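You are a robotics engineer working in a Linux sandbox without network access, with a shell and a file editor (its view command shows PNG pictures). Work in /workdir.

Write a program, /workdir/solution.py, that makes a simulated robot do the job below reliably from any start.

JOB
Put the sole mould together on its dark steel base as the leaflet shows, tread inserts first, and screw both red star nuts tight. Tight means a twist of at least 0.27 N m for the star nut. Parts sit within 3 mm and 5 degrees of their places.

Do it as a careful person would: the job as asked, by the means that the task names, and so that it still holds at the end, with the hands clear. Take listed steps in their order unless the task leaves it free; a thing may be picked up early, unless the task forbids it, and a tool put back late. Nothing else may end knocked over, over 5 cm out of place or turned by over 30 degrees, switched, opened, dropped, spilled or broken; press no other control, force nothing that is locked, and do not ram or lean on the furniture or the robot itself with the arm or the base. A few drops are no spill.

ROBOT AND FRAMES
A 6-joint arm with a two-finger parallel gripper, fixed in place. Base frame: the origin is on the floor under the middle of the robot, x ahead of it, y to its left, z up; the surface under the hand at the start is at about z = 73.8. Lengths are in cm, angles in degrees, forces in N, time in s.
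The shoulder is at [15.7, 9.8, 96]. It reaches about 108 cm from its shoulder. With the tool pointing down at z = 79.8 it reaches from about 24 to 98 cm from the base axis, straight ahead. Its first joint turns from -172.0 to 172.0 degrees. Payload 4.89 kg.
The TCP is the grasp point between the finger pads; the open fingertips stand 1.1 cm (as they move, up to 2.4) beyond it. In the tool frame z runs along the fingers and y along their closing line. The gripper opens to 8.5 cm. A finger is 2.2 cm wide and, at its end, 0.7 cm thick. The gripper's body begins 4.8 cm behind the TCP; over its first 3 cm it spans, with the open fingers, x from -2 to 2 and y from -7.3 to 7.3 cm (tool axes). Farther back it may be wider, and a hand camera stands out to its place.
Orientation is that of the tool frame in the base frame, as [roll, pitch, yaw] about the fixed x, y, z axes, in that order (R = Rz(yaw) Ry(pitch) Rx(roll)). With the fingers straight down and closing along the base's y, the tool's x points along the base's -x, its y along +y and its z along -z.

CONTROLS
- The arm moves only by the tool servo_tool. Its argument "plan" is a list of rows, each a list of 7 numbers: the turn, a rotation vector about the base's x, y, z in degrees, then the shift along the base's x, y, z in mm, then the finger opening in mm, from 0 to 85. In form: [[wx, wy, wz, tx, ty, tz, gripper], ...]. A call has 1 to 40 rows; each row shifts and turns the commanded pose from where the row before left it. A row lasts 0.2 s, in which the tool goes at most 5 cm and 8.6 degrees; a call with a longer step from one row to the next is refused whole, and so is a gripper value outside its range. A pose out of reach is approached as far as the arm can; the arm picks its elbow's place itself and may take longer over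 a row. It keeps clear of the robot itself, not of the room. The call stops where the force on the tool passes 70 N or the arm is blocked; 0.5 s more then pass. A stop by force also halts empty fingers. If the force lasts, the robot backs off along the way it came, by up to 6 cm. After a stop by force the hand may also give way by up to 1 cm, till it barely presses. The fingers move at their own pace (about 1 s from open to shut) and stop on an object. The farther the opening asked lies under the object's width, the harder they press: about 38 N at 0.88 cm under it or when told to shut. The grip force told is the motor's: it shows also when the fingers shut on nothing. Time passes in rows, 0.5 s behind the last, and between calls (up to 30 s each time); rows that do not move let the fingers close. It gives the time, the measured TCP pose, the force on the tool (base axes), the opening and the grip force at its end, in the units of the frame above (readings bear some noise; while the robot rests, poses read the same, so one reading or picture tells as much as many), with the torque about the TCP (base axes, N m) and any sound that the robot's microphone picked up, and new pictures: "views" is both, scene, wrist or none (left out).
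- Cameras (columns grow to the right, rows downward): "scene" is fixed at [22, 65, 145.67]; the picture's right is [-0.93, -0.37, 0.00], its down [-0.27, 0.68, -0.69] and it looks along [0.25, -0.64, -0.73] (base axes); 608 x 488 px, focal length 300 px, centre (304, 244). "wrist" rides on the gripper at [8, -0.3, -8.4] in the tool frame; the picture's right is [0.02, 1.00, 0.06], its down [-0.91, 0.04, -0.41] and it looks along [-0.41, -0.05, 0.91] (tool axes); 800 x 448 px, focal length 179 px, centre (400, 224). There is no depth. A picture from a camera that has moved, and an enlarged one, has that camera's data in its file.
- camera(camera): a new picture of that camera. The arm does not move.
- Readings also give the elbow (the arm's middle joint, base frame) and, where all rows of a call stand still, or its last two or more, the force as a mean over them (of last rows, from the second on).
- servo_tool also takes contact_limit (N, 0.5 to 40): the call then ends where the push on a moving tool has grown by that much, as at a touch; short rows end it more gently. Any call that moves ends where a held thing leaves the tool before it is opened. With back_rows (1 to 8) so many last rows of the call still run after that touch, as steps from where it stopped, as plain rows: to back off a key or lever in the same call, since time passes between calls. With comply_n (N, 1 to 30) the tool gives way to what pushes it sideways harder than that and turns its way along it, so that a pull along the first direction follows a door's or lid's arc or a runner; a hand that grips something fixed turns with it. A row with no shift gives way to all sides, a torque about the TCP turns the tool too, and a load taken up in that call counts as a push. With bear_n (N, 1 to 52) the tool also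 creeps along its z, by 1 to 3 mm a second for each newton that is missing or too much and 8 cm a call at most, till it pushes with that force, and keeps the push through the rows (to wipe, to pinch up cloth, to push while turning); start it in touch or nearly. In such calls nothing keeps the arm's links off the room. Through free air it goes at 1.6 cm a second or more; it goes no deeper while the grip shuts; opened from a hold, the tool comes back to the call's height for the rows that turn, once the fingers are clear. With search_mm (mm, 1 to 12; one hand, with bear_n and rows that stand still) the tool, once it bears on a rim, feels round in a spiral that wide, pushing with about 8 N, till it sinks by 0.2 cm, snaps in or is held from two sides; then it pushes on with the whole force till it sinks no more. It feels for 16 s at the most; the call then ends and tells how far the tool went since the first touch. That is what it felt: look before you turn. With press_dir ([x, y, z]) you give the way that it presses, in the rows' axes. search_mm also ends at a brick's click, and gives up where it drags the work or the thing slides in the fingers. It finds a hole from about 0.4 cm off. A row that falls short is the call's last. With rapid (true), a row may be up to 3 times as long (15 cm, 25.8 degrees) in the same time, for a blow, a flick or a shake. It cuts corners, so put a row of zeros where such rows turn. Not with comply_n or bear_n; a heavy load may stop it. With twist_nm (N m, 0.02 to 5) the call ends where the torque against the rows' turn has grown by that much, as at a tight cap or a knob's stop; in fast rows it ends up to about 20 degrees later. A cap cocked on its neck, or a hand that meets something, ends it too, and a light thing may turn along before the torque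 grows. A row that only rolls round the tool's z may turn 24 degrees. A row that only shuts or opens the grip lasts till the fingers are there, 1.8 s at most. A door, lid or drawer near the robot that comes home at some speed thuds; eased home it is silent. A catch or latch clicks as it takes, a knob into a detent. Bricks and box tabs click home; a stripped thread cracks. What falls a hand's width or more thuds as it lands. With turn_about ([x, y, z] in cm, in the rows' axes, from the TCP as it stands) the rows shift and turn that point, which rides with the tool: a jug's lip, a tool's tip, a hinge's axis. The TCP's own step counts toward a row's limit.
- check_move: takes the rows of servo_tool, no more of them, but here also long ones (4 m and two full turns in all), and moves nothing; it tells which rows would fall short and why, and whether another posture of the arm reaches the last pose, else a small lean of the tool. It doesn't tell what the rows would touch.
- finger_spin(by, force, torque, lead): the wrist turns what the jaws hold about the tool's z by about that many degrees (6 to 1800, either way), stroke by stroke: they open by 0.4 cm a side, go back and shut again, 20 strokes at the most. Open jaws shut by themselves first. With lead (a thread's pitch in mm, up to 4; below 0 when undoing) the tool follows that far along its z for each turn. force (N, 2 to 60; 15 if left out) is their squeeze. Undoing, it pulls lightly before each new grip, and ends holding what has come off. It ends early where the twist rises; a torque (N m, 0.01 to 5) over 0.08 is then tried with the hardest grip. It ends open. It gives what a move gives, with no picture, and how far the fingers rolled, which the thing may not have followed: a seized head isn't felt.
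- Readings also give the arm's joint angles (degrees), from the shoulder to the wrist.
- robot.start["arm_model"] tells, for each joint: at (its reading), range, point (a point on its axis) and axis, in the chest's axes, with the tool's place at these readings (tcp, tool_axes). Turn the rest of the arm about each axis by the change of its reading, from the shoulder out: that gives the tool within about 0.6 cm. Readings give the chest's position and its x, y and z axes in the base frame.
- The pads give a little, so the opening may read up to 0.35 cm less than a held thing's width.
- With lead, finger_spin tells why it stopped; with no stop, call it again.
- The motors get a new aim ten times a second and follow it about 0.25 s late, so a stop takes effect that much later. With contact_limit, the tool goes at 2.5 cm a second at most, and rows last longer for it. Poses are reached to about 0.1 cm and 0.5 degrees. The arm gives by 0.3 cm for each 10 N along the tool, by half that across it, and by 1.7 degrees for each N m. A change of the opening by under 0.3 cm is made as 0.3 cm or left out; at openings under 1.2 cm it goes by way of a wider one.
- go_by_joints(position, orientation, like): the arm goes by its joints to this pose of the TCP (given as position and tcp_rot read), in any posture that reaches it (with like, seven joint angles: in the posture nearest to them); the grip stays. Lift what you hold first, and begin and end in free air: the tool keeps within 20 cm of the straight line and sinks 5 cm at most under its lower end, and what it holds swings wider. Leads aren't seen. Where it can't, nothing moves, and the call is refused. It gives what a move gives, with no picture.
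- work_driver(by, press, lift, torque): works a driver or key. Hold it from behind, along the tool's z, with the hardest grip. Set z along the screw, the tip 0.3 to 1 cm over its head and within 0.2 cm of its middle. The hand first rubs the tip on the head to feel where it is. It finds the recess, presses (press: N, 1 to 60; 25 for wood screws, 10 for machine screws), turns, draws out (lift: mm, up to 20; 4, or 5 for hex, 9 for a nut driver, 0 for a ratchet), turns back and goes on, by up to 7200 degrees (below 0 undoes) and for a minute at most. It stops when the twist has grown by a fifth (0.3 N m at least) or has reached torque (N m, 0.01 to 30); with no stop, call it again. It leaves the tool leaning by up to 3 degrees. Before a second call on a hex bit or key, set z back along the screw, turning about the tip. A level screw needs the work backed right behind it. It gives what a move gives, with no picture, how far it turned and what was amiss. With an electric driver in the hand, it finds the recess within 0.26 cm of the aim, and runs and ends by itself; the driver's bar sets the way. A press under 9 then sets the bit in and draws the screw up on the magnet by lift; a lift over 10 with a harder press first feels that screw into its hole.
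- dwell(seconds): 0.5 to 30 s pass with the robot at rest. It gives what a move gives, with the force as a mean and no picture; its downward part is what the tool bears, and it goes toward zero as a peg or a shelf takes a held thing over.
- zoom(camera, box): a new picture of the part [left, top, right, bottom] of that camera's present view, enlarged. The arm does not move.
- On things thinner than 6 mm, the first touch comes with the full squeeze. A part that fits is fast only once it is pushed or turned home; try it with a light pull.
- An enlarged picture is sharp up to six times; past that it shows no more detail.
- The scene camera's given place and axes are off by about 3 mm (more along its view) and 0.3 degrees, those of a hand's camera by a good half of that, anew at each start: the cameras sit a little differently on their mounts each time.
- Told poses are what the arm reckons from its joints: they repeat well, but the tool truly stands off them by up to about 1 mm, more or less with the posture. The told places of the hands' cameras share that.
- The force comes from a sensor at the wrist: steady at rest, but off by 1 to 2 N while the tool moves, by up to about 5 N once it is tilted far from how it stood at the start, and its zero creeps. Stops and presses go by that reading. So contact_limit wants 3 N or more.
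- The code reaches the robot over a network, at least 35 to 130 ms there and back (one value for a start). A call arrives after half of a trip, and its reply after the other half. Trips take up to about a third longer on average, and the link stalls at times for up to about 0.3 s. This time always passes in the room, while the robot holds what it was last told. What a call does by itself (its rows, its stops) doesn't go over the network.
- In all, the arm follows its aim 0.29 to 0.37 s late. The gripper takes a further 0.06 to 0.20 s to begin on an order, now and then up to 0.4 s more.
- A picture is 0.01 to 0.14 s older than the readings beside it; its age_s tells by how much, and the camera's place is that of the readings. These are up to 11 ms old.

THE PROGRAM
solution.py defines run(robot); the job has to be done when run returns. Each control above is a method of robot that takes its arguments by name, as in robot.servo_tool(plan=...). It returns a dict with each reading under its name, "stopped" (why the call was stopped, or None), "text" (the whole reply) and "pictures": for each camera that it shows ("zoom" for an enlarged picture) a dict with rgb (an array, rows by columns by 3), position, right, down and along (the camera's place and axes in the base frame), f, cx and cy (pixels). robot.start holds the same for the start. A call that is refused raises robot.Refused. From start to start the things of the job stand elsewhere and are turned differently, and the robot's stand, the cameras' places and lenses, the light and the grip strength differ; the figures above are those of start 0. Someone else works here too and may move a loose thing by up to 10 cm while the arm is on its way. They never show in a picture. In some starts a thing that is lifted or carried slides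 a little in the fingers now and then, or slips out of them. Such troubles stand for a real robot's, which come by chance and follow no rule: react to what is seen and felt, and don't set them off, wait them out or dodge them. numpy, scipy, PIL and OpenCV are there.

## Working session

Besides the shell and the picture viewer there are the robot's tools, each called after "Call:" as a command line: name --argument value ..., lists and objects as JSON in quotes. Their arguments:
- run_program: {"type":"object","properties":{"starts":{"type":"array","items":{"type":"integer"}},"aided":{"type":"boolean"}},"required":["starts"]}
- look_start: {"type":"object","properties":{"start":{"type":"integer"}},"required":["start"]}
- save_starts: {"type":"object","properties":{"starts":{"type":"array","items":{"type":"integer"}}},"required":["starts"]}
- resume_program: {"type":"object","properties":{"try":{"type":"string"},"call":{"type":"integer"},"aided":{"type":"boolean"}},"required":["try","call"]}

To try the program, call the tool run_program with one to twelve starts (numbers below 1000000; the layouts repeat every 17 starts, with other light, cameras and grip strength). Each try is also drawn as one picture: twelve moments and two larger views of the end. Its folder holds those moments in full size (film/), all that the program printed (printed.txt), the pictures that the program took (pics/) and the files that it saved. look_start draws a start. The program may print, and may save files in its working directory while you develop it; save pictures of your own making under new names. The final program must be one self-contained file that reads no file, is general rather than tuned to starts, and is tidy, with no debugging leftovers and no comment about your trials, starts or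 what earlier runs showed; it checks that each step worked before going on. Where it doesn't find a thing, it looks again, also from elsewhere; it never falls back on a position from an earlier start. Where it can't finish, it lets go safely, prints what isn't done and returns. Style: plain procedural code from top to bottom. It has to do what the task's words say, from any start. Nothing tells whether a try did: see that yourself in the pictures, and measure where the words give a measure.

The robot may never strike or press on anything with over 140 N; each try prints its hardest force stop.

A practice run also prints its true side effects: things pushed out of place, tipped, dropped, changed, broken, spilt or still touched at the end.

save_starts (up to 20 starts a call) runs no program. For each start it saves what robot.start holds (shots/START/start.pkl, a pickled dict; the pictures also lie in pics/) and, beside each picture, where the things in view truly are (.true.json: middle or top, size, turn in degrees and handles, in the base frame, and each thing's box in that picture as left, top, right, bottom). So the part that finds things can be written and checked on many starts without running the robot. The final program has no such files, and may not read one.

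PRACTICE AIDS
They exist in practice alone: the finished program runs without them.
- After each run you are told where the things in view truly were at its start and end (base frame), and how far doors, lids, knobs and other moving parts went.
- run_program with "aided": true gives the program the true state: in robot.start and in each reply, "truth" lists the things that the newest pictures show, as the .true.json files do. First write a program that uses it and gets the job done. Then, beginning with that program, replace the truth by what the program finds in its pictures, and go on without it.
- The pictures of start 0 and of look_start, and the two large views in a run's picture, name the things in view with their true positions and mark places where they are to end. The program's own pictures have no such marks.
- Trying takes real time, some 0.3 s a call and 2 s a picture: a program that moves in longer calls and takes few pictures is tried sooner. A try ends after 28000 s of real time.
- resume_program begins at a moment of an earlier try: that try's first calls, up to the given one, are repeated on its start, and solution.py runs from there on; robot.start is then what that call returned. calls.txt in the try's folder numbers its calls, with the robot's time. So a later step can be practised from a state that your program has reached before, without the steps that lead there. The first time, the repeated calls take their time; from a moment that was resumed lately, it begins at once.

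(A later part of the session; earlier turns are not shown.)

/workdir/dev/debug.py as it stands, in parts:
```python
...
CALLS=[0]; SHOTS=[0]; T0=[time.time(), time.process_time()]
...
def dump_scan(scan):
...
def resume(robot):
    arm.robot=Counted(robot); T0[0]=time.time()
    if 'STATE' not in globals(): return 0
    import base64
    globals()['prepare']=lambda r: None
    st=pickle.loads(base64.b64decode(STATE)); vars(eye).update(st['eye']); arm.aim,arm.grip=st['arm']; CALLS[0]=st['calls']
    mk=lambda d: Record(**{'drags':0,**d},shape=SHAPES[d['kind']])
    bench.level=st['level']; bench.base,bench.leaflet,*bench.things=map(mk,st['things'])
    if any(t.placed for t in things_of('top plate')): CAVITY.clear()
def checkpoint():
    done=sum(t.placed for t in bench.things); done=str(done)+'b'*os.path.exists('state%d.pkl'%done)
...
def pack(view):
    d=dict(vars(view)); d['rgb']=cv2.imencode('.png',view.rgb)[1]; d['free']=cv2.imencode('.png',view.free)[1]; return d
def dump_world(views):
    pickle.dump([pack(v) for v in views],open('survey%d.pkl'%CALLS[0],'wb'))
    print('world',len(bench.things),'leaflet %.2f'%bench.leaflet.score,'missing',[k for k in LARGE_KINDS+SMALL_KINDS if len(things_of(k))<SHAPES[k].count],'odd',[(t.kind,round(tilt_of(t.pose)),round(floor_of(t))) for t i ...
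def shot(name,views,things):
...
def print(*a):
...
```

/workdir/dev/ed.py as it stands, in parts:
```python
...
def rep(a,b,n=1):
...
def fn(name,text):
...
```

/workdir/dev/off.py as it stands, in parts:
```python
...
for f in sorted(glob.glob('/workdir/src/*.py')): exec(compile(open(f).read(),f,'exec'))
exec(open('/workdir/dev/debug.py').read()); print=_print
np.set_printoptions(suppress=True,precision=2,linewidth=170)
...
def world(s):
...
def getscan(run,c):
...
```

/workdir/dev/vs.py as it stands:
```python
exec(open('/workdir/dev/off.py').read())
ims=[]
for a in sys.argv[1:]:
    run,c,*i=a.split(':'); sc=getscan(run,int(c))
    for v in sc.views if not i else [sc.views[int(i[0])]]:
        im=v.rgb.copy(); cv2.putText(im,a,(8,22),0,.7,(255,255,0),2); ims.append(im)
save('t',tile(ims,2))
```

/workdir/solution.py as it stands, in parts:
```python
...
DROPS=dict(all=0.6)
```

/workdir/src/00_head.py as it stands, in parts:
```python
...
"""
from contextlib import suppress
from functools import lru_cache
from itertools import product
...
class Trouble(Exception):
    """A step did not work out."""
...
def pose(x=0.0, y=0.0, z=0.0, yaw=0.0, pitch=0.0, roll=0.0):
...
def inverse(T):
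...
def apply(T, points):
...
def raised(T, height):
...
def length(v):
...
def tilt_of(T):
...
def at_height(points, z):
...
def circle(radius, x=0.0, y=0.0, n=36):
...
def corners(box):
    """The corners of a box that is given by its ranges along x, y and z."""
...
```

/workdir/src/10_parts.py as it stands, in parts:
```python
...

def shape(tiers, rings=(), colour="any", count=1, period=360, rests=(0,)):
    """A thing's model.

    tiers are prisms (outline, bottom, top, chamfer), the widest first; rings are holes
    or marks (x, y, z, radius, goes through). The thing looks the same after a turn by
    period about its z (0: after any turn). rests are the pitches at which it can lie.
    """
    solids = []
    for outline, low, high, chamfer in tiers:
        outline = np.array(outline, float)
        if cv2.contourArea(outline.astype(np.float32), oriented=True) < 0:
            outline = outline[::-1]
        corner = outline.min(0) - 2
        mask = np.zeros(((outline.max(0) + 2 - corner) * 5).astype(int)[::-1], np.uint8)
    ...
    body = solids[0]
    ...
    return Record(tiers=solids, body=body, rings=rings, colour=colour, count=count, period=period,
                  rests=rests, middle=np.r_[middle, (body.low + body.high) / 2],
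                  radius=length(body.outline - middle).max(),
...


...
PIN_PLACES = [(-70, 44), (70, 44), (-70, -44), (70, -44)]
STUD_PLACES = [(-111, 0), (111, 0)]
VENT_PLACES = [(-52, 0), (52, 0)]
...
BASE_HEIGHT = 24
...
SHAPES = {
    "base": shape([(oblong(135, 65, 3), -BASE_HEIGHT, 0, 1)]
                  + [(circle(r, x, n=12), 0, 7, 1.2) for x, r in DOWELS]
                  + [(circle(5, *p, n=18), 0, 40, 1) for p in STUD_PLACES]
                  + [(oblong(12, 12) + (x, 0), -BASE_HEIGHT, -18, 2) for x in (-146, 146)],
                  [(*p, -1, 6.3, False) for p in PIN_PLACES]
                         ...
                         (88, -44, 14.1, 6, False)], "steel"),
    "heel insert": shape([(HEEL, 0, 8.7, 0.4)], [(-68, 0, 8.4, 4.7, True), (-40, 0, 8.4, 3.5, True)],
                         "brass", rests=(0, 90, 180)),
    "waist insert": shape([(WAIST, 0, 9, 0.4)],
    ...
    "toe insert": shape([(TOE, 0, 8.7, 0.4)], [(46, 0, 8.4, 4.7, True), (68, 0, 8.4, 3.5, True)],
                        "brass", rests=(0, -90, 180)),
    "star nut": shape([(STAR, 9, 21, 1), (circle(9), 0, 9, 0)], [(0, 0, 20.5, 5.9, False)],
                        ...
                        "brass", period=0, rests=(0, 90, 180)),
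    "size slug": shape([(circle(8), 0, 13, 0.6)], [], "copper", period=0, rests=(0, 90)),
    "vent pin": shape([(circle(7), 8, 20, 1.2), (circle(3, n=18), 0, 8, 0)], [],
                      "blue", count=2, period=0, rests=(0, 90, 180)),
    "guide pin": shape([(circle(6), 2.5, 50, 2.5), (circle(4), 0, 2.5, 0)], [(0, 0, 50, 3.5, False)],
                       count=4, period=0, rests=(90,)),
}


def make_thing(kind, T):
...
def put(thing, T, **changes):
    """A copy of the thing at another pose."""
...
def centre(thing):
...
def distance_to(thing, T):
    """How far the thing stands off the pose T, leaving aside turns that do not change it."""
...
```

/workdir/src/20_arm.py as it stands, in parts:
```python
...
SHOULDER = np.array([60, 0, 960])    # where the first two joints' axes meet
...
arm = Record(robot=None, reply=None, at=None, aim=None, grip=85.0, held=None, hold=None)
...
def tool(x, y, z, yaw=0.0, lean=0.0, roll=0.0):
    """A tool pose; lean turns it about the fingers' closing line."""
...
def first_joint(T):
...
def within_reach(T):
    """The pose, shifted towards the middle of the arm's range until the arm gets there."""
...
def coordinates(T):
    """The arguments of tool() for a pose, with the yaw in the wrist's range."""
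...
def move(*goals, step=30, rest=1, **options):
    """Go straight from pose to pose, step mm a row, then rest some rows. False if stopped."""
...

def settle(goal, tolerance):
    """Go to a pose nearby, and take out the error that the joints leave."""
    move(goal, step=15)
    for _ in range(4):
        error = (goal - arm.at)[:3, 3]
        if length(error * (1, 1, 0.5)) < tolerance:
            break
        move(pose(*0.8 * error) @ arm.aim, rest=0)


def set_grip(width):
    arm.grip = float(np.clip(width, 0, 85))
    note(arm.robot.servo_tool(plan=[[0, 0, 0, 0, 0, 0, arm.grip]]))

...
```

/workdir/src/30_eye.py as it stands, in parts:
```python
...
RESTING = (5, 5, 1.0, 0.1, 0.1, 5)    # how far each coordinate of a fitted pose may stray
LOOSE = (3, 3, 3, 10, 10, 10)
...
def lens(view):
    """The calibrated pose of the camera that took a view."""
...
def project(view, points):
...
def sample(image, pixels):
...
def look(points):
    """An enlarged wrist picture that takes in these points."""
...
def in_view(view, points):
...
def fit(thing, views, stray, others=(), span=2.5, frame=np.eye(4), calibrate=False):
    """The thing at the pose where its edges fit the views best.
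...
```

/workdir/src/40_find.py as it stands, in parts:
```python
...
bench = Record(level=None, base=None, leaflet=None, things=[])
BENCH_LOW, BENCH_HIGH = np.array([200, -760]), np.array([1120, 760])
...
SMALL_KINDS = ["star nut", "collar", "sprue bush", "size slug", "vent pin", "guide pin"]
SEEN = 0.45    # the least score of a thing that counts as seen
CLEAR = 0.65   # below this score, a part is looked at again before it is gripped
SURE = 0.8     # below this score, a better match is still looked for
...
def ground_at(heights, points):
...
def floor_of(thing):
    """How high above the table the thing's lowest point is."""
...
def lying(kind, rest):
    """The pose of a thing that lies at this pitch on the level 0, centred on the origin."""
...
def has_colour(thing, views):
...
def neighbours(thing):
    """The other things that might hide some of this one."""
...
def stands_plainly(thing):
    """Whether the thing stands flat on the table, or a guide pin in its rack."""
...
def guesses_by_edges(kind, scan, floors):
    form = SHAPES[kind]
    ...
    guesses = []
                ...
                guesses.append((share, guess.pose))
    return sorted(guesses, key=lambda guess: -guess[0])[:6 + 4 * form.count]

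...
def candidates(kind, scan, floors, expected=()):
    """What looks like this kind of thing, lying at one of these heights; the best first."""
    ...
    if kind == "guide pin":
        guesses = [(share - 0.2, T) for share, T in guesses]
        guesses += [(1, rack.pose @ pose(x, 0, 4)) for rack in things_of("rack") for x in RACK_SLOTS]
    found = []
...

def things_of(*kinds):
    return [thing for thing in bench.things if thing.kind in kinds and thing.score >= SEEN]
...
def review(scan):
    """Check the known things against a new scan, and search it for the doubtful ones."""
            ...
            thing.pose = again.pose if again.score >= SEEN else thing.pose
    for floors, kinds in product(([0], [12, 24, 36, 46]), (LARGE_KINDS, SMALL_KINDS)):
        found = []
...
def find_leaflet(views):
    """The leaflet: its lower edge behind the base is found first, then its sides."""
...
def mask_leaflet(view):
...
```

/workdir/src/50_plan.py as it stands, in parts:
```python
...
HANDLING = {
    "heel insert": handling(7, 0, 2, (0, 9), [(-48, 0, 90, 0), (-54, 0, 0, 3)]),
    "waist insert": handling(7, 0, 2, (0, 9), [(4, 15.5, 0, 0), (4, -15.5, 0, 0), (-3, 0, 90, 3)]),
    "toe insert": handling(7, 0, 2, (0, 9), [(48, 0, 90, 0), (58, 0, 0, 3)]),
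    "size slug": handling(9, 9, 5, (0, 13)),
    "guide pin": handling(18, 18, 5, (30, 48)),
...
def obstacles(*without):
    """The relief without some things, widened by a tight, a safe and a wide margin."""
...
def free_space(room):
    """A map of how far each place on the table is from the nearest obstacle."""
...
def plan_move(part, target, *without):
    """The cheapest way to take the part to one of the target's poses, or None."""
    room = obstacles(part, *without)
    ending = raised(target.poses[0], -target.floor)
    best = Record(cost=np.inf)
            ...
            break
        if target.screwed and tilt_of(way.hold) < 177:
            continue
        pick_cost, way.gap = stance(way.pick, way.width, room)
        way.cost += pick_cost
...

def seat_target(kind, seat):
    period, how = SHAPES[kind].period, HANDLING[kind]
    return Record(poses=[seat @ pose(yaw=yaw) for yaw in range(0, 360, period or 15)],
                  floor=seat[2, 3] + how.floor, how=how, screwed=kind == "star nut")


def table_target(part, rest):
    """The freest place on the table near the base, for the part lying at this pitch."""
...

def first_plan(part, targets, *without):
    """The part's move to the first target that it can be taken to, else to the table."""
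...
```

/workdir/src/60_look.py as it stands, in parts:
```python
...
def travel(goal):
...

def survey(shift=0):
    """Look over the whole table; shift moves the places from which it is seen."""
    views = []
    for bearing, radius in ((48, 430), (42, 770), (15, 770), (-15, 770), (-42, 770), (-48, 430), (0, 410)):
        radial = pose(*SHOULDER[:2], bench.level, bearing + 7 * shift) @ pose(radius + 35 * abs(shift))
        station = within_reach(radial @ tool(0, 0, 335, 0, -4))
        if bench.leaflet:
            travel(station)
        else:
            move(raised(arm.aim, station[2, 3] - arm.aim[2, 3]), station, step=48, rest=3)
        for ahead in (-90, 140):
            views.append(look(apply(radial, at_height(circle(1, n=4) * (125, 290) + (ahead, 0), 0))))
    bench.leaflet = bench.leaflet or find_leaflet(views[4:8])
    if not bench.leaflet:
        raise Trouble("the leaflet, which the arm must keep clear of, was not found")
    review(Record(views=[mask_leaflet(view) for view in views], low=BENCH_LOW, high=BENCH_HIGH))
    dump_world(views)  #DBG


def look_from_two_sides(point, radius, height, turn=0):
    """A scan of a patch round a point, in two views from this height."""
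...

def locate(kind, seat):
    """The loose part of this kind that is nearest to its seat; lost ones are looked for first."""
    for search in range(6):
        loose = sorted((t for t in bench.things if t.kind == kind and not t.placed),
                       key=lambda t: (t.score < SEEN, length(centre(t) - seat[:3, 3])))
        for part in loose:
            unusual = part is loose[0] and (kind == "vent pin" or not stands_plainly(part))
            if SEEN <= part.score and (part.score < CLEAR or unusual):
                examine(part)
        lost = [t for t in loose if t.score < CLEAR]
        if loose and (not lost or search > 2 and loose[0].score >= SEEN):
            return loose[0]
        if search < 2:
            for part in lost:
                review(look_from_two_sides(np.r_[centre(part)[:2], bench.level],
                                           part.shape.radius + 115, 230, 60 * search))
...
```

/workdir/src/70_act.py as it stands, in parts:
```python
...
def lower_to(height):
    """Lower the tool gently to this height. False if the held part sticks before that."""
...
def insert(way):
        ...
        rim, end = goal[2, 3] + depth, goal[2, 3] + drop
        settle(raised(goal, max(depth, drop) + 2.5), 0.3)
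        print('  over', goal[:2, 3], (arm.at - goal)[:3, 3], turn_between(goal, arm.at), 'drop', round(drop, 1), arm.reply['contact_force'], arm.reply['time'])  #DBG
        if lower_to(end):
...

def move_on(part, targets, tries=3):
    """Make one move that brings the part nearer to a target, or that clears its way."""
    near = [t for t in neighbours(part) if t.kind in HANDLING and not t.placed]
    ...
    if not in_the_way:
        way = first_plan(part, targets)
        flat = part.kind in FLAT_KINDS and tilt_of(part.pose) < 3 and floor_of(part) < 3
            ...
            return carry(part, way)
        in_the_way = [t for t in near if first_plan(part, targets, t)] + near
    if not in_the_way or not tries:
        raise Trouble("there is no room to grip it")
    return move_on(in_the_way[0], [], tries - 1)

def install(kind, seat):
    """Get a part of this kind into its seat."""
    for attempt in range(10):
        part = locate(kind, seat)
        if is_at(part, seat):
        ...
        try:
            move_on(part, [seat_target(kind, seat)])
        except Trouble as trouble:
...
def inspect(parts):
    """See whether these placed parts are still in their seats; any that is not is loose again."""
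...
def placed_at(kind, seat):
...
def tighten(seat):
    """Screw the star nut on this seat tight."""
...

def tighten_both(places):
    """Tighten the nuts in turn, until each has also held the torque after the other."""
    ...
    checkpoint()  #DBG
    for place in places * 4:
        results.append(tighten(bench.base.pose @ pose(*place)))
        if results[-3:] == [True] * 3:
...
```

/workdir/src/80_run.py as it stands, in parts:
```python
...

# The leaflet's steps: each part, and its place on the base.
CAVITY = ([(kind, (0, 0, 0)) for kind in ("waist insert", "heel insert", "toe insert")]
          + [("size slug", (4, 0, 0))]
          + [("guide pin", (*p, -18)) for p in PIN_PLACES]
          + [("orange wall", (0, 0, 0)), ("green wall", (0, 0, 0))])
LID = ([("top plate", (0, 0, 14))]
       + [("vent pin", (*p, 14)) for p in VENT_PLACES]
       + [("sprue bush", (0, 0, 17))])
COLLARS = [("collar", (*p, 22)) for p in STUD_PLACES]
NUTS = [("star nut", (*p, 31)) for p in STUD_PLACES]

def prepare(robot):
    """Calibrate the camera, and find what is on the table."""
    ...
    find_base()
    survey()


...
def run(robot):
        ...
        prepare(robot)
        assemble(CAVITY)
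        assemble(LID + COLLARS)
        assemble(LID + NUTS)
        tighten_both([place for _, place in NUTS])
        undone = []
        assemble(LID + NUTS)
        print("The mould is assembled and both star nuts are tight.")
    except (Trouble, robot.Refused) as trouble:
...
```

View /workdir/pics/t.png

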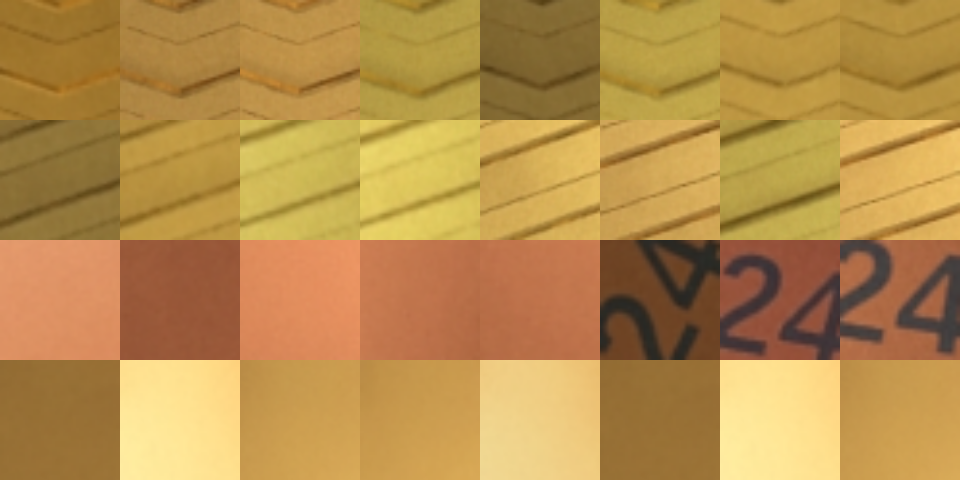

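```bash
cd /workdir/dev && cat > e2.py <<'E'
from ed import *
rep('from contextlib import suppress\n','')
rep('''def shape(tiers, rings=(), colour="any", count=1, period=360, rests=(0,)):''','''def shape(tiers, rings=(), colour="any", count=1, period=360, rests=(0,), mark=None):''')
rep('''    period about its z (0: after any turn). rests are the pitches at which it can lie.
''','''    period about its z (0: after any turn). rests are the pitches at which it can lie.
    mark is a patch (x, y, half width) that is patterned on top and blank underneath.
''')
rep('''                  rests=rests, middle''','''                  rests=rests, mark=mark, middle''')
rep('''(-40, 0, 8.4, 3.5, True)],
                         "brass", rests=(0, 90, 180))''','''(-40, 0, 8.4, 3.5, True)],
                         "brass", rests=(0, 90, 180), mark=(-54, 0, 5.5))''')
rep('''rests=(0, -90, 180))''','''rests=(0, -90, 180), mark=(54, 14, 5.5))''')
rep('''[], "copper", period=0, rests=(0, 90)),''','''[],
                       "copper", period=0, rests=(0, 90, 180), mark=(0, 0, 4)),''')
rep('''    "guide pin": shape([(circle(6), 2.5, 50, 2.5), (circle(4), 0, 2.5, 0)], [(0, 0, 50, 3.5, False)],
                       count=4, period=0, rests=(90,)),
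}
''','''    "guide pin": shape([(circle(6), 2.5, 50, 2.5), (circle(3.6), 0, 2.5, 0)], [(0, 0, 50, 3.5, False)],
                       "steel", count=4, period=0, rests=(90,)),
}

# The places of the parts on the base, in the order of the leaflet's steps.
SEATS = {
    "waist insert": [(0, 0, 0)],
    "heel insert": [(0, 0, 0)],
    "toe insert": [(0, 0, 0)],
    "size slug": [(4, 0, 0)],
    "guide pin": [(*p, -18) for p in PIN_PLACES],
    "orange wall": [(0, 0, 0)],
    "green wall": [(0, 0, 0)],
    "top plate": [(0, 0, 14)],
    "vent pin": [(*p, 14) for p in VENT_PLACES],
    "sprue bush": [(0, 0, 17)],
    "collar": [(*p, 22) for p in STUD_PLACES],
    "star nut": [(*p, 31) for p in STUD_PLACES],
}
''')
fn('refit','''
def shows_other_face(thing, views):
    """Whether close views show the thing's blank face instead of its marked one, or the reverse."""
    if not thing.shape.mark or abs(thing.pose[2, 2]) < 0.7:
        return False
    x, y, half = thing.shape.mark
    upright, steps = thing.pose[2, 2] > 0, np.arange(-half, half, 0.25)
    points = apply(thing.pose, corners([x + steps, y + steps, [upright * thing.shape.body.high]]))
    contrasts = []
    for view in views:
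        if view.f > 2.3 * length(lens(view)[:3, 3] - points[0]) and in_view(view, points).all():
            patch = sample(view.rgb, project(view, points).reshape(len(steps), -1)).astype(np.float32)
            detail = cv2.GaussianBlur(patch, (0, 0), 1) - cv2.GaussianBlur(patch, (0, 0), 4)
            contrasts.append(detail.std() / view.grain)
    return bool(contrasts) and (max(contrasts) > 2) != upright


def refit(thing, views):
    """The loose thing, fitted anew to the views; a wrong colour or face lowers its score."""
    if not views or not has_colour(thing, views):
        return put(thing, thing.pose, score=0.0)
    thing = fit(thing, views, RESTING if stands_plainly(thing) else LOOSE, neighbours(thing))
    thing.score -= 0.35 * shows_other_face(thing, views)
    return thing
''')
rep('''def things_of(*kinds):''','''def seats_of(kind):
    return [bench.base.pose @ pose(*place) for place in SEATS[kind]]


def things_of(*kinds):''')
fn('survey','''
def survey(shift=0):
    """A scan of the whole table; shift moves the places from which it is seen."""
    views = []
    for bearing, radius in ((48, 430), (42, 770), (15, 770), (-15, 770), (-42, 770), (-48, 430), (0, 410)):
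        radial = pose(*SHOULDER[:2], bench.level, bearing + 7 * shift) @ pose(radius + 35 * abs(shift))
        station = within_reach(radial @ tool(0, 0, 335, 0, -4))
        if bench.leaflet:
            travel(station)
        else:
            move(raised(arm.aim, station[2, 3] - arm.aim[2, 3]), station, step=48, rest=3)
        for ahead in (-90, 140):
            views.append(look(apply(radial, at_height(circle(1, n=4) * (125, 290) + (ahead, 0), 0))))
    bench.leaflet = bench.leaflet or find_leaflet(views[4:8])
    if not bench.leaflet:
        raise Trouble("the leaflet, which the arm must keep clear of, was not found")
    dump_scan(Record(views=[mask_leaflet(view) for view in views], low=BENCH_LOW, high=BENCH_HIGH))  #DBG
    return Record(views=[mask_leaflet(view) for view in views], low=BENCH_LOW, high=BENCH_HIGH)
''')
rep('''    survey()
''','''    review(survey())
    dump_world()  #DBG
''')
fn('examine','''
def sightings(part, scan, floors):
    """What might be this part in a scan, also in or just above one of its seats; the best first."""
    seats = [raised(seat, z) for seat in seats_of(part.kind) for z in range(0, HANDLING[part.kind].depth, 4)]
    twins = [t for t in things_of(part.kind) if t is not part and (t.placed or t.score >= CLEAR)]
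    return [found for found in candidates(part.kind, scan, floors, [part.pose] + seats)
            if all(length(centre(found) - centre(t)) > 12 for t in twins)]


def examine(part):
    """Look closely at how a part lies."""
    radius = part.shape.radius
    scan = look_from_two_sides(centre(part), radius + 30, 100 + radius)
    found = sightings(part, scan, {0, max(0, round(floor_of(part)))})
    print('  examine', [(round(float(f.score)*100), round(tilt_of(f.pose)), round(float(floor_of(f)), 1)) for f in found[:3]]); shot('examine', scan.views, found[:1])  #DBG
    part.pose, part.score = (found[0].pose, found[0].score) if found else (part.pose, 0.0)


def recover(part):
    """Search ever more widely for a lost part, and check each find from close by."""
    spot, doubts = np.r_[centre(part)[:2], bench.level], []
    bench.things = [t for t in bench.things if t is not part]
    for search in range(5):
        if search < 2:
            scan = look_from_two_sides(spot, part.shape.radius + 115, 230, 60 * search)
        else:
            scan = survey((1, -1, 0)[search - 2])
        review(scan, part.kind)
        checked = []
        for guess in sightings(part, scan, [0] + RAISED_FLOORS):
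            if len(checked) < 3 and all(length(centre(guess) - centre(t)) > 10 for t in checked + doubts):
                checked.append(guess)
                part.pose = guess.pose
                examine(part)
                doubts.append(put(part, part.pose))
                if part.score >= CLEAR:
                    bench.things.append(part)
                    return
    best = max(doubts, key=lambda t: t.score, default=part)
    bench.things.append(best)
    if best.score < SEEN:
        raise Trouble(f"a {part.kind} was not found")
''')
fn('locate','''
def locate(kind, seat):
    """The loose part of this kind that is nearest to its seat; lost ones are looked for first."""
    if all(t.placed for t in bench.things if t.kind == kind):
        bench.things.append(make_thing(kind, seat))
    loose = sorted((t for t in bench.things if t.kind == kind and not t.placed),
                   key=lambda t: length(centre(t) - seat[:3, 3]))
    for part in loose:
        unusual = part is loose[0] and (part.shape.radius < 10 and kind != "guide pin" or not stands_plainly(part))
        if part.score >= SEEN and (part.score < CLEAR or unusual):
            examine(part)
        if part.score < CLEAR:
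            recover(part)
    return min(loose, key=lambda t: length(centre(t) - seat[:3, 3]))
''')
E
python e2.py; grep -n "" ../src/60_look.py | sed -n 80,100p >/dev/null
```

```text
(no output)
```

```bash
cd /workdir/dev && cat > e3.py <<'E'
from ed import *
fn('recover','''
def recover(part):
    """Search ever more widely for a lost part, and check each find from close by."""
    spot = np.r_[centre(part)[:2], bench.level]
    doubts, best = [], put(part, part.pose)
    for search in range(5):
        if search < 2:
            scan = look_from_two_sides(spot, part.shape.radius + 115, 230, 60 * search)
        else:
            scan = survey((1, -1, 0)[search - 2])
        review(scan)
        for guess in sightings(part, scan, [0] + RAISED_FLOORS):
            if len(doubts) < 3 * (search + 1) and all(distance_to(guess, T) > 10 for T in doubts):
                doubts.append(guess.pose)
                part.pose = guess.pose
                examine(part)
                if part.score >= CLEAR:
                    return
                best = max(best, put(part, part.pose), key=lambda t: t.score)
    part.pose, part.score = best.pose, best.score
    if part.score < SEEN:
        raise Trouble(f"a {part.kind} was not found")
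''')
rep('''(part.shape.radius < 10 and kind != "guide pin" or not stands_plainly(part))''','''(kind == "vent pin" or not stands_plainly(part))''')
rep('product(([0], [12, 24, 36, 46]), ','product(([0], RAISED_FLOORS), ')
rep('''SEEN = 0.45 ''','''RAISED_FLOORS = [12, 24, 36, 46]    # heights at which a part may lie on other things
SEEN = 0.45 ''')
rep('CLEAR = 0.65  ','CLEAR = 0.7   ')
rep('''    return sorted(guesses, key=lambda guess: -guess[0])[:6 + 4 * form.count]''','''    return sorted(guesses, key=lambda guess: -guess[0])[:4 + 4 * form.count + 2 * len(floors)]''')
rep('''        guesses = [(share - 0.2, T) for share, T in guesses]
        guesses += [(1, rack.pose''','''        guesses += [(0.95, rack.pose''')
# planning
fn('seat_target','''
def seat_target(kind, seat):
    period, how = SHAPES[kind].period, HANDLING[kind]
    return Record(poses=[seat @ pose(yaw=yaw) for yaw in range(0, 360, period or 15)],
                  floor=seat[2, 3] + how.floor, how=how, screwed=kind == "star nut")
''')
fn('table_target','''
def table_target(part, poses):
    how = Record(**{**vars(HANDLING[part.kind]), "depth": 0, "drop": 3, "hover": 0})
    return Record(poses=poses, floor=bench.level, how=how, screwed=False)


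def table_poses(part):
    """For each way in which the part can lie, its poses at the freest place near the base."""
    spots = apply(bench.base.pose, corners([range(-340, 341, 20), range(-200, 61, 20), [0]]))
    space = np.minimum(ground_at(free_space(obstacles()), spots), part.shape.radius + 70)
    spot = spots[np.argmax(space - 0.15 * abs(length((spots - SHOULDER)[:, :2]) - 560))]
    ahead = pose(*spot[:2], bench.level, first_joint(tool(*spot)))
    return [[ahead @ pose(yaw=yaw) @ lying(part.kind, rest) for yaw in range(0, 360, 30)]
            for rest in part.shape.rests]
''')
fn('first_plan','''
def first_plan(part, seat, *without):
    """The part's move to its seat, or to the table on the shortest way there; else None."""
    unused = table_poses(part)
    if seat is None:
        targets, unused = [table_target(part, poses) for poses in unused], []
    else:
        targets = [seat_target(part.kind, seat)]
    for target in targets:
        way = plan_move(part, target, *without)
        if way:
            return way
        for poses in unused:
            useful = [T for T in poses if plan_move(put(part, T), target, part)]
            if useful:
                targets.append(table_target(part, useful))
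                poses.clear()
    return None
''')
rep('''        if target.screwed and tilt_of(way.hold) < 177:
            continue
''','''        if target.screwed and tilt_of(way.hold) < 177:
            continue
''')
rep('''    room = obstacles(part, *without)
    ending =''','''    if part.kind == "size slug" and target.how.depth and tilt_of(part.pose) > 45:
        return None    # it is first stood on the table, to see that its number is on top
    room = obstacles(part, *without)
    ending =''')
rep('def move_on(part, targets, tries=3):','def move_on(part, seat, tries=3):')
rep('brings the part nearer to a target, or that clears its way.','brings the part nearer to its seat (None: aside), or that clears its way.')
rep('way = first_plan(part, targets)','way = first_plan(part, seat)')
rep('if first_plan(part, targets, t)]','if first_plan(part, None, t)]')
rep('move_on(in_the_way[0], [], tries - 1)','move_on(in_the_way[0], None, tries - 1)')
rep('move_on(part, [seat_target(kind, seat)])','move_on(part, seat)')
rep('for attempt in range(10):\n        part = locate','for _ in range(12):\n        part = locate')
# gentle moves
fn('settle','''
def settle(goal, tolerance):
    """Go gently to a pose nearby, and take out the error that the joints leave."""
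    aim = goal
    for _ in range(5):
        if not move(aim, step=5, rest=int(aim is goal), contact_limit=12):
            move(raised(arm.aim, 15), step=8, rest=3)
            raise Trouble("the hand met something that was not seen")
        error = (goal - arm.at)[:3, 3]
        if length(error * (1, 1, 0.5)) < tolerance:
            break
        aim = pose(*0.8 * error) @ arm.aim
''')
rep('''        settle(raised(goal, max(depth, drop) + 2.5), 0.3)
''','''        if not depth:
            settle(raised(goal, drop + 7), 1)
            lower_to(end - 1)
            return
        settle(raised(goal, max(depth, drop) + 2.5), 0.3)
''')
fn('assemble','''
def assemble(*kinds):
    """Install these kinds of parts in turn, and see that they have all stayed in their seats."""
    steps = [(kind, seat) for kind in kinds for seat in seats_of(kind)]
    for _ in range(3):
        for kind, seat in steps:
            if not placed_at(kind, seat):
                checkpoint()  #DBG
                install(kind, seat)
        if inspect([part for kind, seat in steps for part in placed_at(kind, seat)]):
            return
    raise Trouble("a part does not stay in its seat")
''')
rep('def tighten_both(places):','def tighten_both():')
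rep('''    for place in places * 4:
        results.append(tighten(bench.base.pose @ pose(*place)))''','''    for seat in seats_of("star nut") * 4:
        results.append(tighten(seat))''')
s=open('../src/80_run.py').read()
a=s.index("# The leaflet's steps"); b=s.index('def prepare')
s=s[:a]+s[b:]
s=s.replace('''        assemble(CAVITY)
        assemble(LID + COLLARS)
        assemble(LID + NUTS)
        tighten_both([place for _, place in NUTS])
        undone = []
        assemble(LID + NUTS)
''','''        assemble("waist insert", "heel insert", "toe insert", "size slug")
        assemble("size slug", "guide pin", "orange wall", "green wall")
        assemble("top plate", "vent pin", "sprue bush", "collar")
        assemble("top plate", "vent pin", "sprue bush", "star nut")
        tighten_both()
        undone = []
        assemble("top plate", "vent pin", "sprue bush", "star nut")
''')
open('../src/80_run.py','w').write(s)
s=open('debug.py').read()
s=s.replace("if any(t.placed for t in things_of('top plate')): CAVITY.clear()","""if any(t.placed for t in things_of('top plate')):
        for k in list(SEATS)[:7]: SEATS[k]=[]""")
s=s.replace('''def dump_world(views):
    pickle.dump([pack(v) for v in views],open('survey%d.pkl'%CALLS[0],'wb'))
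''','def dump_world():\n')
open('debug.py','w').write(s)
E
python e3.py; cat t16.py t8.py; ls /workdir/runs/*/survey*.pkl | wc -l; df -h /workdir | tail -1
```

```text
from off import *
for run in sys.argv[1:]:
    state(run,0); V=surveyed(run); old=bench.things; bench.things=[]; t0=time.time(); review(Record(views=V,low=BENCH_LOW,high=BENCH_HIGH))
    print(run,round(time.time()-t0),len(bench.things),'low',[(t.kind,round(float(t.score),2)) for t in bench.things if t.score<.75],'changed',[(t.kind,centre(t).round().tolist(),round(tilt_of(t.pose))) for t in bench.things if min([distance_to(t,o.pose) for o in old if o.kind==t.kind],default=9)>3 and t.kind!='rack'])
print(resource.getrusage(0).ru_maxrss//1000)
from off import *
def examine(p): pass
def carry(part,way):
    c=coordinates(way.pick); e=coordinates(way.goal@inverse(way.hold)); i=int(way.target.how.depth==0)
    if i or abs(c[4:]).max()>1 or way.gap<3 or way.end_gap<3 or way.cost>14: out.append(f'{part.kind}:{i} lean {c[4]:.0f}/{c[5]:.0f}>{e[4]:.0f} gap {way.gap}/{way.end_gap} drop {way.drop:.1f} c {way.cost:.0f}')
    part.pose=way.goal
def drag(w,press,shift):
    low=apply(press,finger_points(0)); low=low[low[:,2]<low[:,2].min()+.01].mean(0)-centre(w)
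    out.append(f'drag {w.kind} {shift[:2].round()} lean {coordinates(press)[4]:.0f} {low.round()}'); w.pose=pose(*shift)@w.pose; w.drags+=1
import off; off.carry=carry; off.drag=drag; off.examine=examine
for s in map(int,sys.argv[1:]):
    world(s); t0=time.time(); out=[]
    for kind,place in CAVITY+LID+COLLARS+NUTS: install(kind,bench.base.pose@pose(*place))
    print(s,round(time.time()-t0),'; '.join(out))
45
/dev/vda        252G  4.6G   77G   6% /
```

```bash
cd /workdir/dev && cat > e4.py <<'E'
from ed import *
rep('''        assemble("waist insert", "heel insert", "toe insert", "size slug")
        assemble("size slug", "guide pin", "orange wall", "green wall")
        assemble("top plate", "vent pin", "sprue bush", "collar")
        assemble("top plate", "vent pin", "sprue bush", "star nut")
        tighten_both()
        undone = []
        assemble("top plate", "vent pin", "sprue bush", "star nut")
''','''        assemble(*TREAD, "guide pin")
        assemble(*TREAD, "guide pin", "orange wall", "green wall")
        assemble(*LID, "collar")
        assemble(*LID, "star nut")
        tighten_both()
        undone = []
        assemble(*LID, "star nut")
''')
rep('def prepare(robot):','''TREAD = ("waist insert", "heel insert", "toe insert", "size slug")
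LID = ("top plate", "vent pin", "sprue bush")


def prepare(robot):''')
E
python e4.py; sed -i 's/for kind,place in CAVITY+LID+COLLARS+NUTS: install(kind,bench.base.pose@pose(\*place))/[install(k,T) for k in SEATS for T in seats_of(k)]/; s/off.examine=examine/off.examine=off.recover=examine/' t8.py
cat > t21.py <<'E'
exec(open('t8.py').read().split('for s in')[0])
rng=np.random.default_rng(int(sys.argv[1])); import off
def carry(part,way):
    out.append('%d>%d'%(coordinates(way.pick)[4],coordinates(way.goal@inverse(way.hold))[4])+('' if part is P else '(%s)'%part.kind)); part.pose=way.goal
off.carry=carry; off.print=lambda *a:0
for s in map(int,sys.argv[1:]):
    world(s); line=[]
    for k in SEATS:
        for i,T in enumerate(seats_of(k)):
            P=locate(k,T); out=[]; t0=time.time(); rest=rng.choice(P.shape.rests[-2:])
            if rest and i==0:
                sp=free_space(obstacles(P))
                while 1:
                    p=centre(bench.base)+rng.uniform(-250,250,3)
                    if ground_at(sp,p[None])[0]>P.shape.radius+30 and p[0]<bench.leaflet.pose[0,3]: break
                P.pose=pose(*p[:2],bench.level,rng.uniform(0,360))@lying(k,rest)
            try: install(k,T)
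            except Trouble: out.append('FAIL'); P.pose=T; P.placed=True
            if rest and i==0: line.append(f'{k.split()[0]}{rest}: {" ".join(out)} ({time.time()-t0:.0f}s)')
    print(s,'; '.join(line))
E
(python t8.py 0 1 2 3 4 5 6 7 8 9 10 11 12 13 14 15 16 | cut -c1-60 > /tmp/a.txt 2>&1 &) ; python t21.py 0 3 5 8; sleep 1; cat /tmp/a.txt
```

```text
0 waist180: 44>-45 52>-37 0>0 (10s); heel180: 52>-37 52>-36 (5s); toe-90: 0>0 52>-37 (5s); size180: -37>52 -37>52 0>0 (11s); guide90: 36>-53 (0s); vent180: 52>-37 36>-52 (9s); sprue90: -37>53 (0s); star90: 52>-37 0>0(star nut) (5s)
3 waist180: 45>-45 52>-37 9>9 (10s); heel180: 0>0 52>-37 52>-37 (10s); toe180: 52>-37 -37>52 -10>-10 (9s); size180: -37>52 -37>52 0>0 (11s); guide90: 0>0 0>0(guide pin) (2s); vent180: 52>-37 36>-53 (9s); sprue180: -37>52 -37>52 (8s); star180: 0>0(star nut) (0s)
5 waist90: 52>-37 0>0 (4s); heel180: -37>52 45>-45 (5s); toe180: -37>52 -37>52 0>0 (9s); size180: -37>52 -37>52 0>0 (11s); guide90: 0>0 0>0(guide pin) (3s); vent180: 52>-37 36>-53 (9s); sprue180: -37>52 -37>52 (9s); star180: 0>0(star nut) (0s)
8 waist90: -37>52 0>0 (4s); heel90: 0>0 44>-45 (5s); toe180: 0>0 52>-37 52>-37 0>0 (16s); size180: FAIL (100s); guide90: 36>-53 (0s); vent90: 36>-53 (0s); sprue180: -37>52 -37>52 (8s); star90: 0>0(star nut) (0s)
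0 16 drag heel insert [-6. 34.] lean -30 [0. 0. 4.]; heel in
1 7 heel insert:0 lean 10/-0>10 gap 6/3 drop 0.0 c 11; drag 
2 7 drag toe insert [  38. -103.] lean 10 [-0.  0.  4.]; dra
3 22 drag waist insert [-66.  24.] lean -20 [0. 0. 5.]; wais
4 7 vent pin:1 lean -0/-0>4 gap 6/6 drop 0.0 c 3
5 14 drag toe insert [ 0. 70.] lean -0 [-0. -0.  4.]; collar
6 15 drag toe insert [ -6. -34.] lean -20 [ 0. -0.  4.]; ven
7 7 vent pin:1 lean 0/0>-1 gap 6/6 drop 0.0 c 3
8 9 drag orange wall [-69. -12.] lean -0 [-0. -0.  7.]
9 7 green wall:0 lean 10/0>10 gap 6/6 drop 5.1 c 13; collar:
10 19 drag waist insert [  19. -108.] lean -20 [0. 0. 5.]; w
11 7 guide pin:0 lean -20/0>-20 gap 6/6 drop 0.0 c 8
12 6 waist insert:0 lean -10/0>-10 gap 6/6 drop 0.0 c 11
13 15 vent pin:1 lean 53/0>-37 gap 6/6 drop 2.3 c 23; vent p
14 11 drag waist insert [-17.  30.] lean -20 [-0.  0.  5.]
15 30 heel insert:1 lean -10/-0>-10 gap 6/6 drop 0.0 c 10; g
16 6 size slug:0 lean -10/-0>-10 gap 3/6 drop 4.7 c 12; vent
```

```bash
cd /workdir/dev && cat > t22.py <<'E'
from off import *
for s in range(17):
    world(s); P=things_of('size slug')[0]
    for k in list(SEATS)[:3]: things_of(k)[0].pose=seats_of(k)[0]
    up,side,down=table_poses(P); a=sum(bool(plan_move(put(P,T),table_target(P,up),P)) for T in side)
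    G=things_of('guide pin')[0]; b=[sum(bool(plan_move(put(G,T),seat_target(G.kind,S),G)) for T in table_poses(G)[0]) for S in seats_of(G.kind)]
    print(s,up[0][:2,3].round(),round(length((up[0][:3,3]-SHOULDER)[:2])),ground_at(free_space(obstacles()),up[0][None,:3,3]),a,b)
E
python t22.py
```

```text
0 [536. 297.] 561 [120.83] 10 [12, 12, 12, 12]
1 [ 392. -451.] 560 [74.39] 10 [10, 10, 10, 10]
2 [590. 181.] 560 [85.] 5 [9, 9, 9, 9]
3 [ 520. -386.] 600 [83.48] 5 [10, 10, 10, 10]
4 [ 488. -350.] 553 [87.68] 8 [12, 12, 12, 12]
5 [ 444. -306.] 491 [82.6] 12 [12, 12, 12, 12]
6 [517. 327.] 562 [80.38] 9 [12, 12, 12, 12]
7 [ 415. -435.] 561 [81.09] 9 [12, 12, 12, 12]
8 [526. 310.] 560 [94.17] 6 [11, 11, 11, 11]
9 [ 497. -349.] 559 [124.53] 10 [11, 10, 11, 11]
10 [ 673. -197.] 644 [80.98] 6 [10, 10, 10, 10]
11 [ 586. -204.] 564 [81.69] 10 [11, 11, 11, 11]
12 [559. 250.] 558 [92.49] 10 [12, 12, 12, 12]
13 [ 421. -423.] 557 [101.58] 10 [11, 11, 11, 11]
14 [509. 339.] 562 [87.14] 10 [12, 10, 12, 12]
15 [562. 248.] 560 [82.5] 10 [12, 12, 12, 12]
16 [584. 197.] 560 [82.97] 0 [9, 9, 9, 9]
```

```bash
cd /workdir/dev && cat > e5.py <<'E'
from ed import *
fn('table_poses','''
def free_spots(part):
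    """Three free places on the table near the base, as poses that face away from the arm."""
    spots = apply(bench.base.pose, corners([range(-400, 401, 20), range(-200, 61, 20), [-BASE_HEIGHT]]))
    merits = (np.minimum(ground_at(free_space(obstacles(part)), spots), part.shape.radius + 95)
              - 0.15 * abs(length((spots - SHOULDER)[:, :2]) - 560))
    for _ in range(3):
        spot = spots[np.argmax(merits)]
        merits[length(spots - spot) < 70] = -np.inf
        yield pose(*spot, first_joint(tool(*spot)))


def stages(part, seat, spot):
    """The seat, then the ways to lie at a spot from which it is one move away, then two..."""
    unused = [[spot @ pose(yaw=yaw) @ lying(part.kind, rest) for yaw in range(0, 360, 30)]
              for rest in part.shape.rests]
    if seat is None:
        yield from (table_target(part, poses) for poses in unused)
        return
    targets = [seat_target(part.kind, seat)]
    for target in targets:
        yield target
        for poses in unused:
            useful = [T for T in poses if plan_move(put(part, T), target, part)]
            if useful:
                targets.append(table_target(part, useful))
                poses.clear()
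''')
fn('first_plan','''
def first_plan(part, seat, *without):
    """The first move on the part's shortest way to its seat (None: aside), if there is one."""
    for spot in free_spots(part):
        for target in stages(part, seat, spot):
            way = plan_move(part, target, *without)
            if way:
                return way
    return None
''')
E
python e5.py; (python t21.py 16 1 2 > /tmp/a.txt &) ; python t21.py 8 10 14; sleep 20; cat /tmp/a.txt; python t16.py $(cd ../runs; ls -d 019* 015* | head -14)
```

```text
8 waist180: 45>-45 52>-37 0>0 (10s); heel90: 0>0 44>-45 (5s); toe-90: -37>52 0>0 (4s); size90: 9>9 -37>52 0>0 (11s); guide90: 0>0(guide pin) (1s); vent90: 0>0 -37>52 (8s); sprue180: -37>53 -37>52 (9s); star180: -37>52 0>0(star nut) (8s)
10 waist180: -37>52 -37>52 0>0 (9s); heel180: -37>52 45>-44 (4s); toe180: -37>53 52>-37 (4s); size180: -37>52 -37>52 0>0 (10s); guide90: 36>-53 (0s); vent180: 52>-37 -10>-10(vent pin) (8s); sprue180: -37>52 -37>52 (8s); star180: -37>52 -37>52 0>0 (11s)
14 waist90: 0>0 -37>52 9>9 (9s); heel90: 0>0 44>-44 (4s); toe-90: 0>0 52>-37 9>9 (8s); size180: 0>0 -37>52 -37>52 0>0 (18s); guide90: 0>0 -37>53 (2s); vent90: 0>0(vent pin) (0s); sprue90: 36>-53 (0s); star90: -37>52 0>0(star nut) (5s)
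16 waist180: 0>0 -37>52 -37>52 0>0 (17s); heel180: 0>0 -37>52 44>-45 (11s); toe180: 0>0 -37>52 52>-37 9>10 (30s); size90: 0>0 52>-37 0>0 (12s); guide90: -37>52 (0s); vent180: 52>-37 -10>-9(vent pin) (8s); sprue90: 36>-53 (0s); star90: 52>-37 0>0 (5s)
1 waist90: -37>52 9>9 (4s); heel90: 44>-45 (0s); toe180: 0>0 -37>52 -37>52 -10>-10 (14s); size180: -37>52 -37>52 0>0 (10s); guide90: 36>-53 (0s); vent90: -37>53 (0s); sprue90: 36>-53 (0s); star90: 0>0(star nut) (0s)
2 waist180: 0>0 -37>52 -37>52 9>10 (15s); heel90: 44>-45 (0s); toe180: 0>0 52>-37 52>-37 9>10 (14s); size180: -37>52 -37>52 0>0 (10s); guide90: 0>0 0>0(guide pin) (2s); vent180: 52>-37 0>0(vent pin) (8s); sprue180: 52>-37 36>-53 (8s); star180: 0>0(star nut) (0s)
015_start20 18 20 low [] changed []
015_start21 20 20 low [('rack', 0.7)] changed []
015_start23 16 20 low [('vent pin', 0.71)] changed []
015_start25 16 20 low [] changed []
015_start26 15 20 low [] changed [('size slug', [658.0, 91.0, 743.0], 0), ('sprue bush', [699.0, 472.0, 763.0], 0)]
019_start17 14 20 low [] changed []
019_start18 14 20 low [] changed []
019_start19 14 20 low [] changed []
019_start21 19 20 low [('rack', 0.72)] changed []
019_start24 15 20 low [('vent pin', 0.69)] changed []
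268
```

```bash
cd /workdir && sed -i 's/<1900/<3000/' dev/debug.py && DROPS="wall=.8,plate=.9,pin=.2,bush=.7,collar=.5,nut=.7,insert=.1,slug=.2" python build.py
```

```text
(no output)
```

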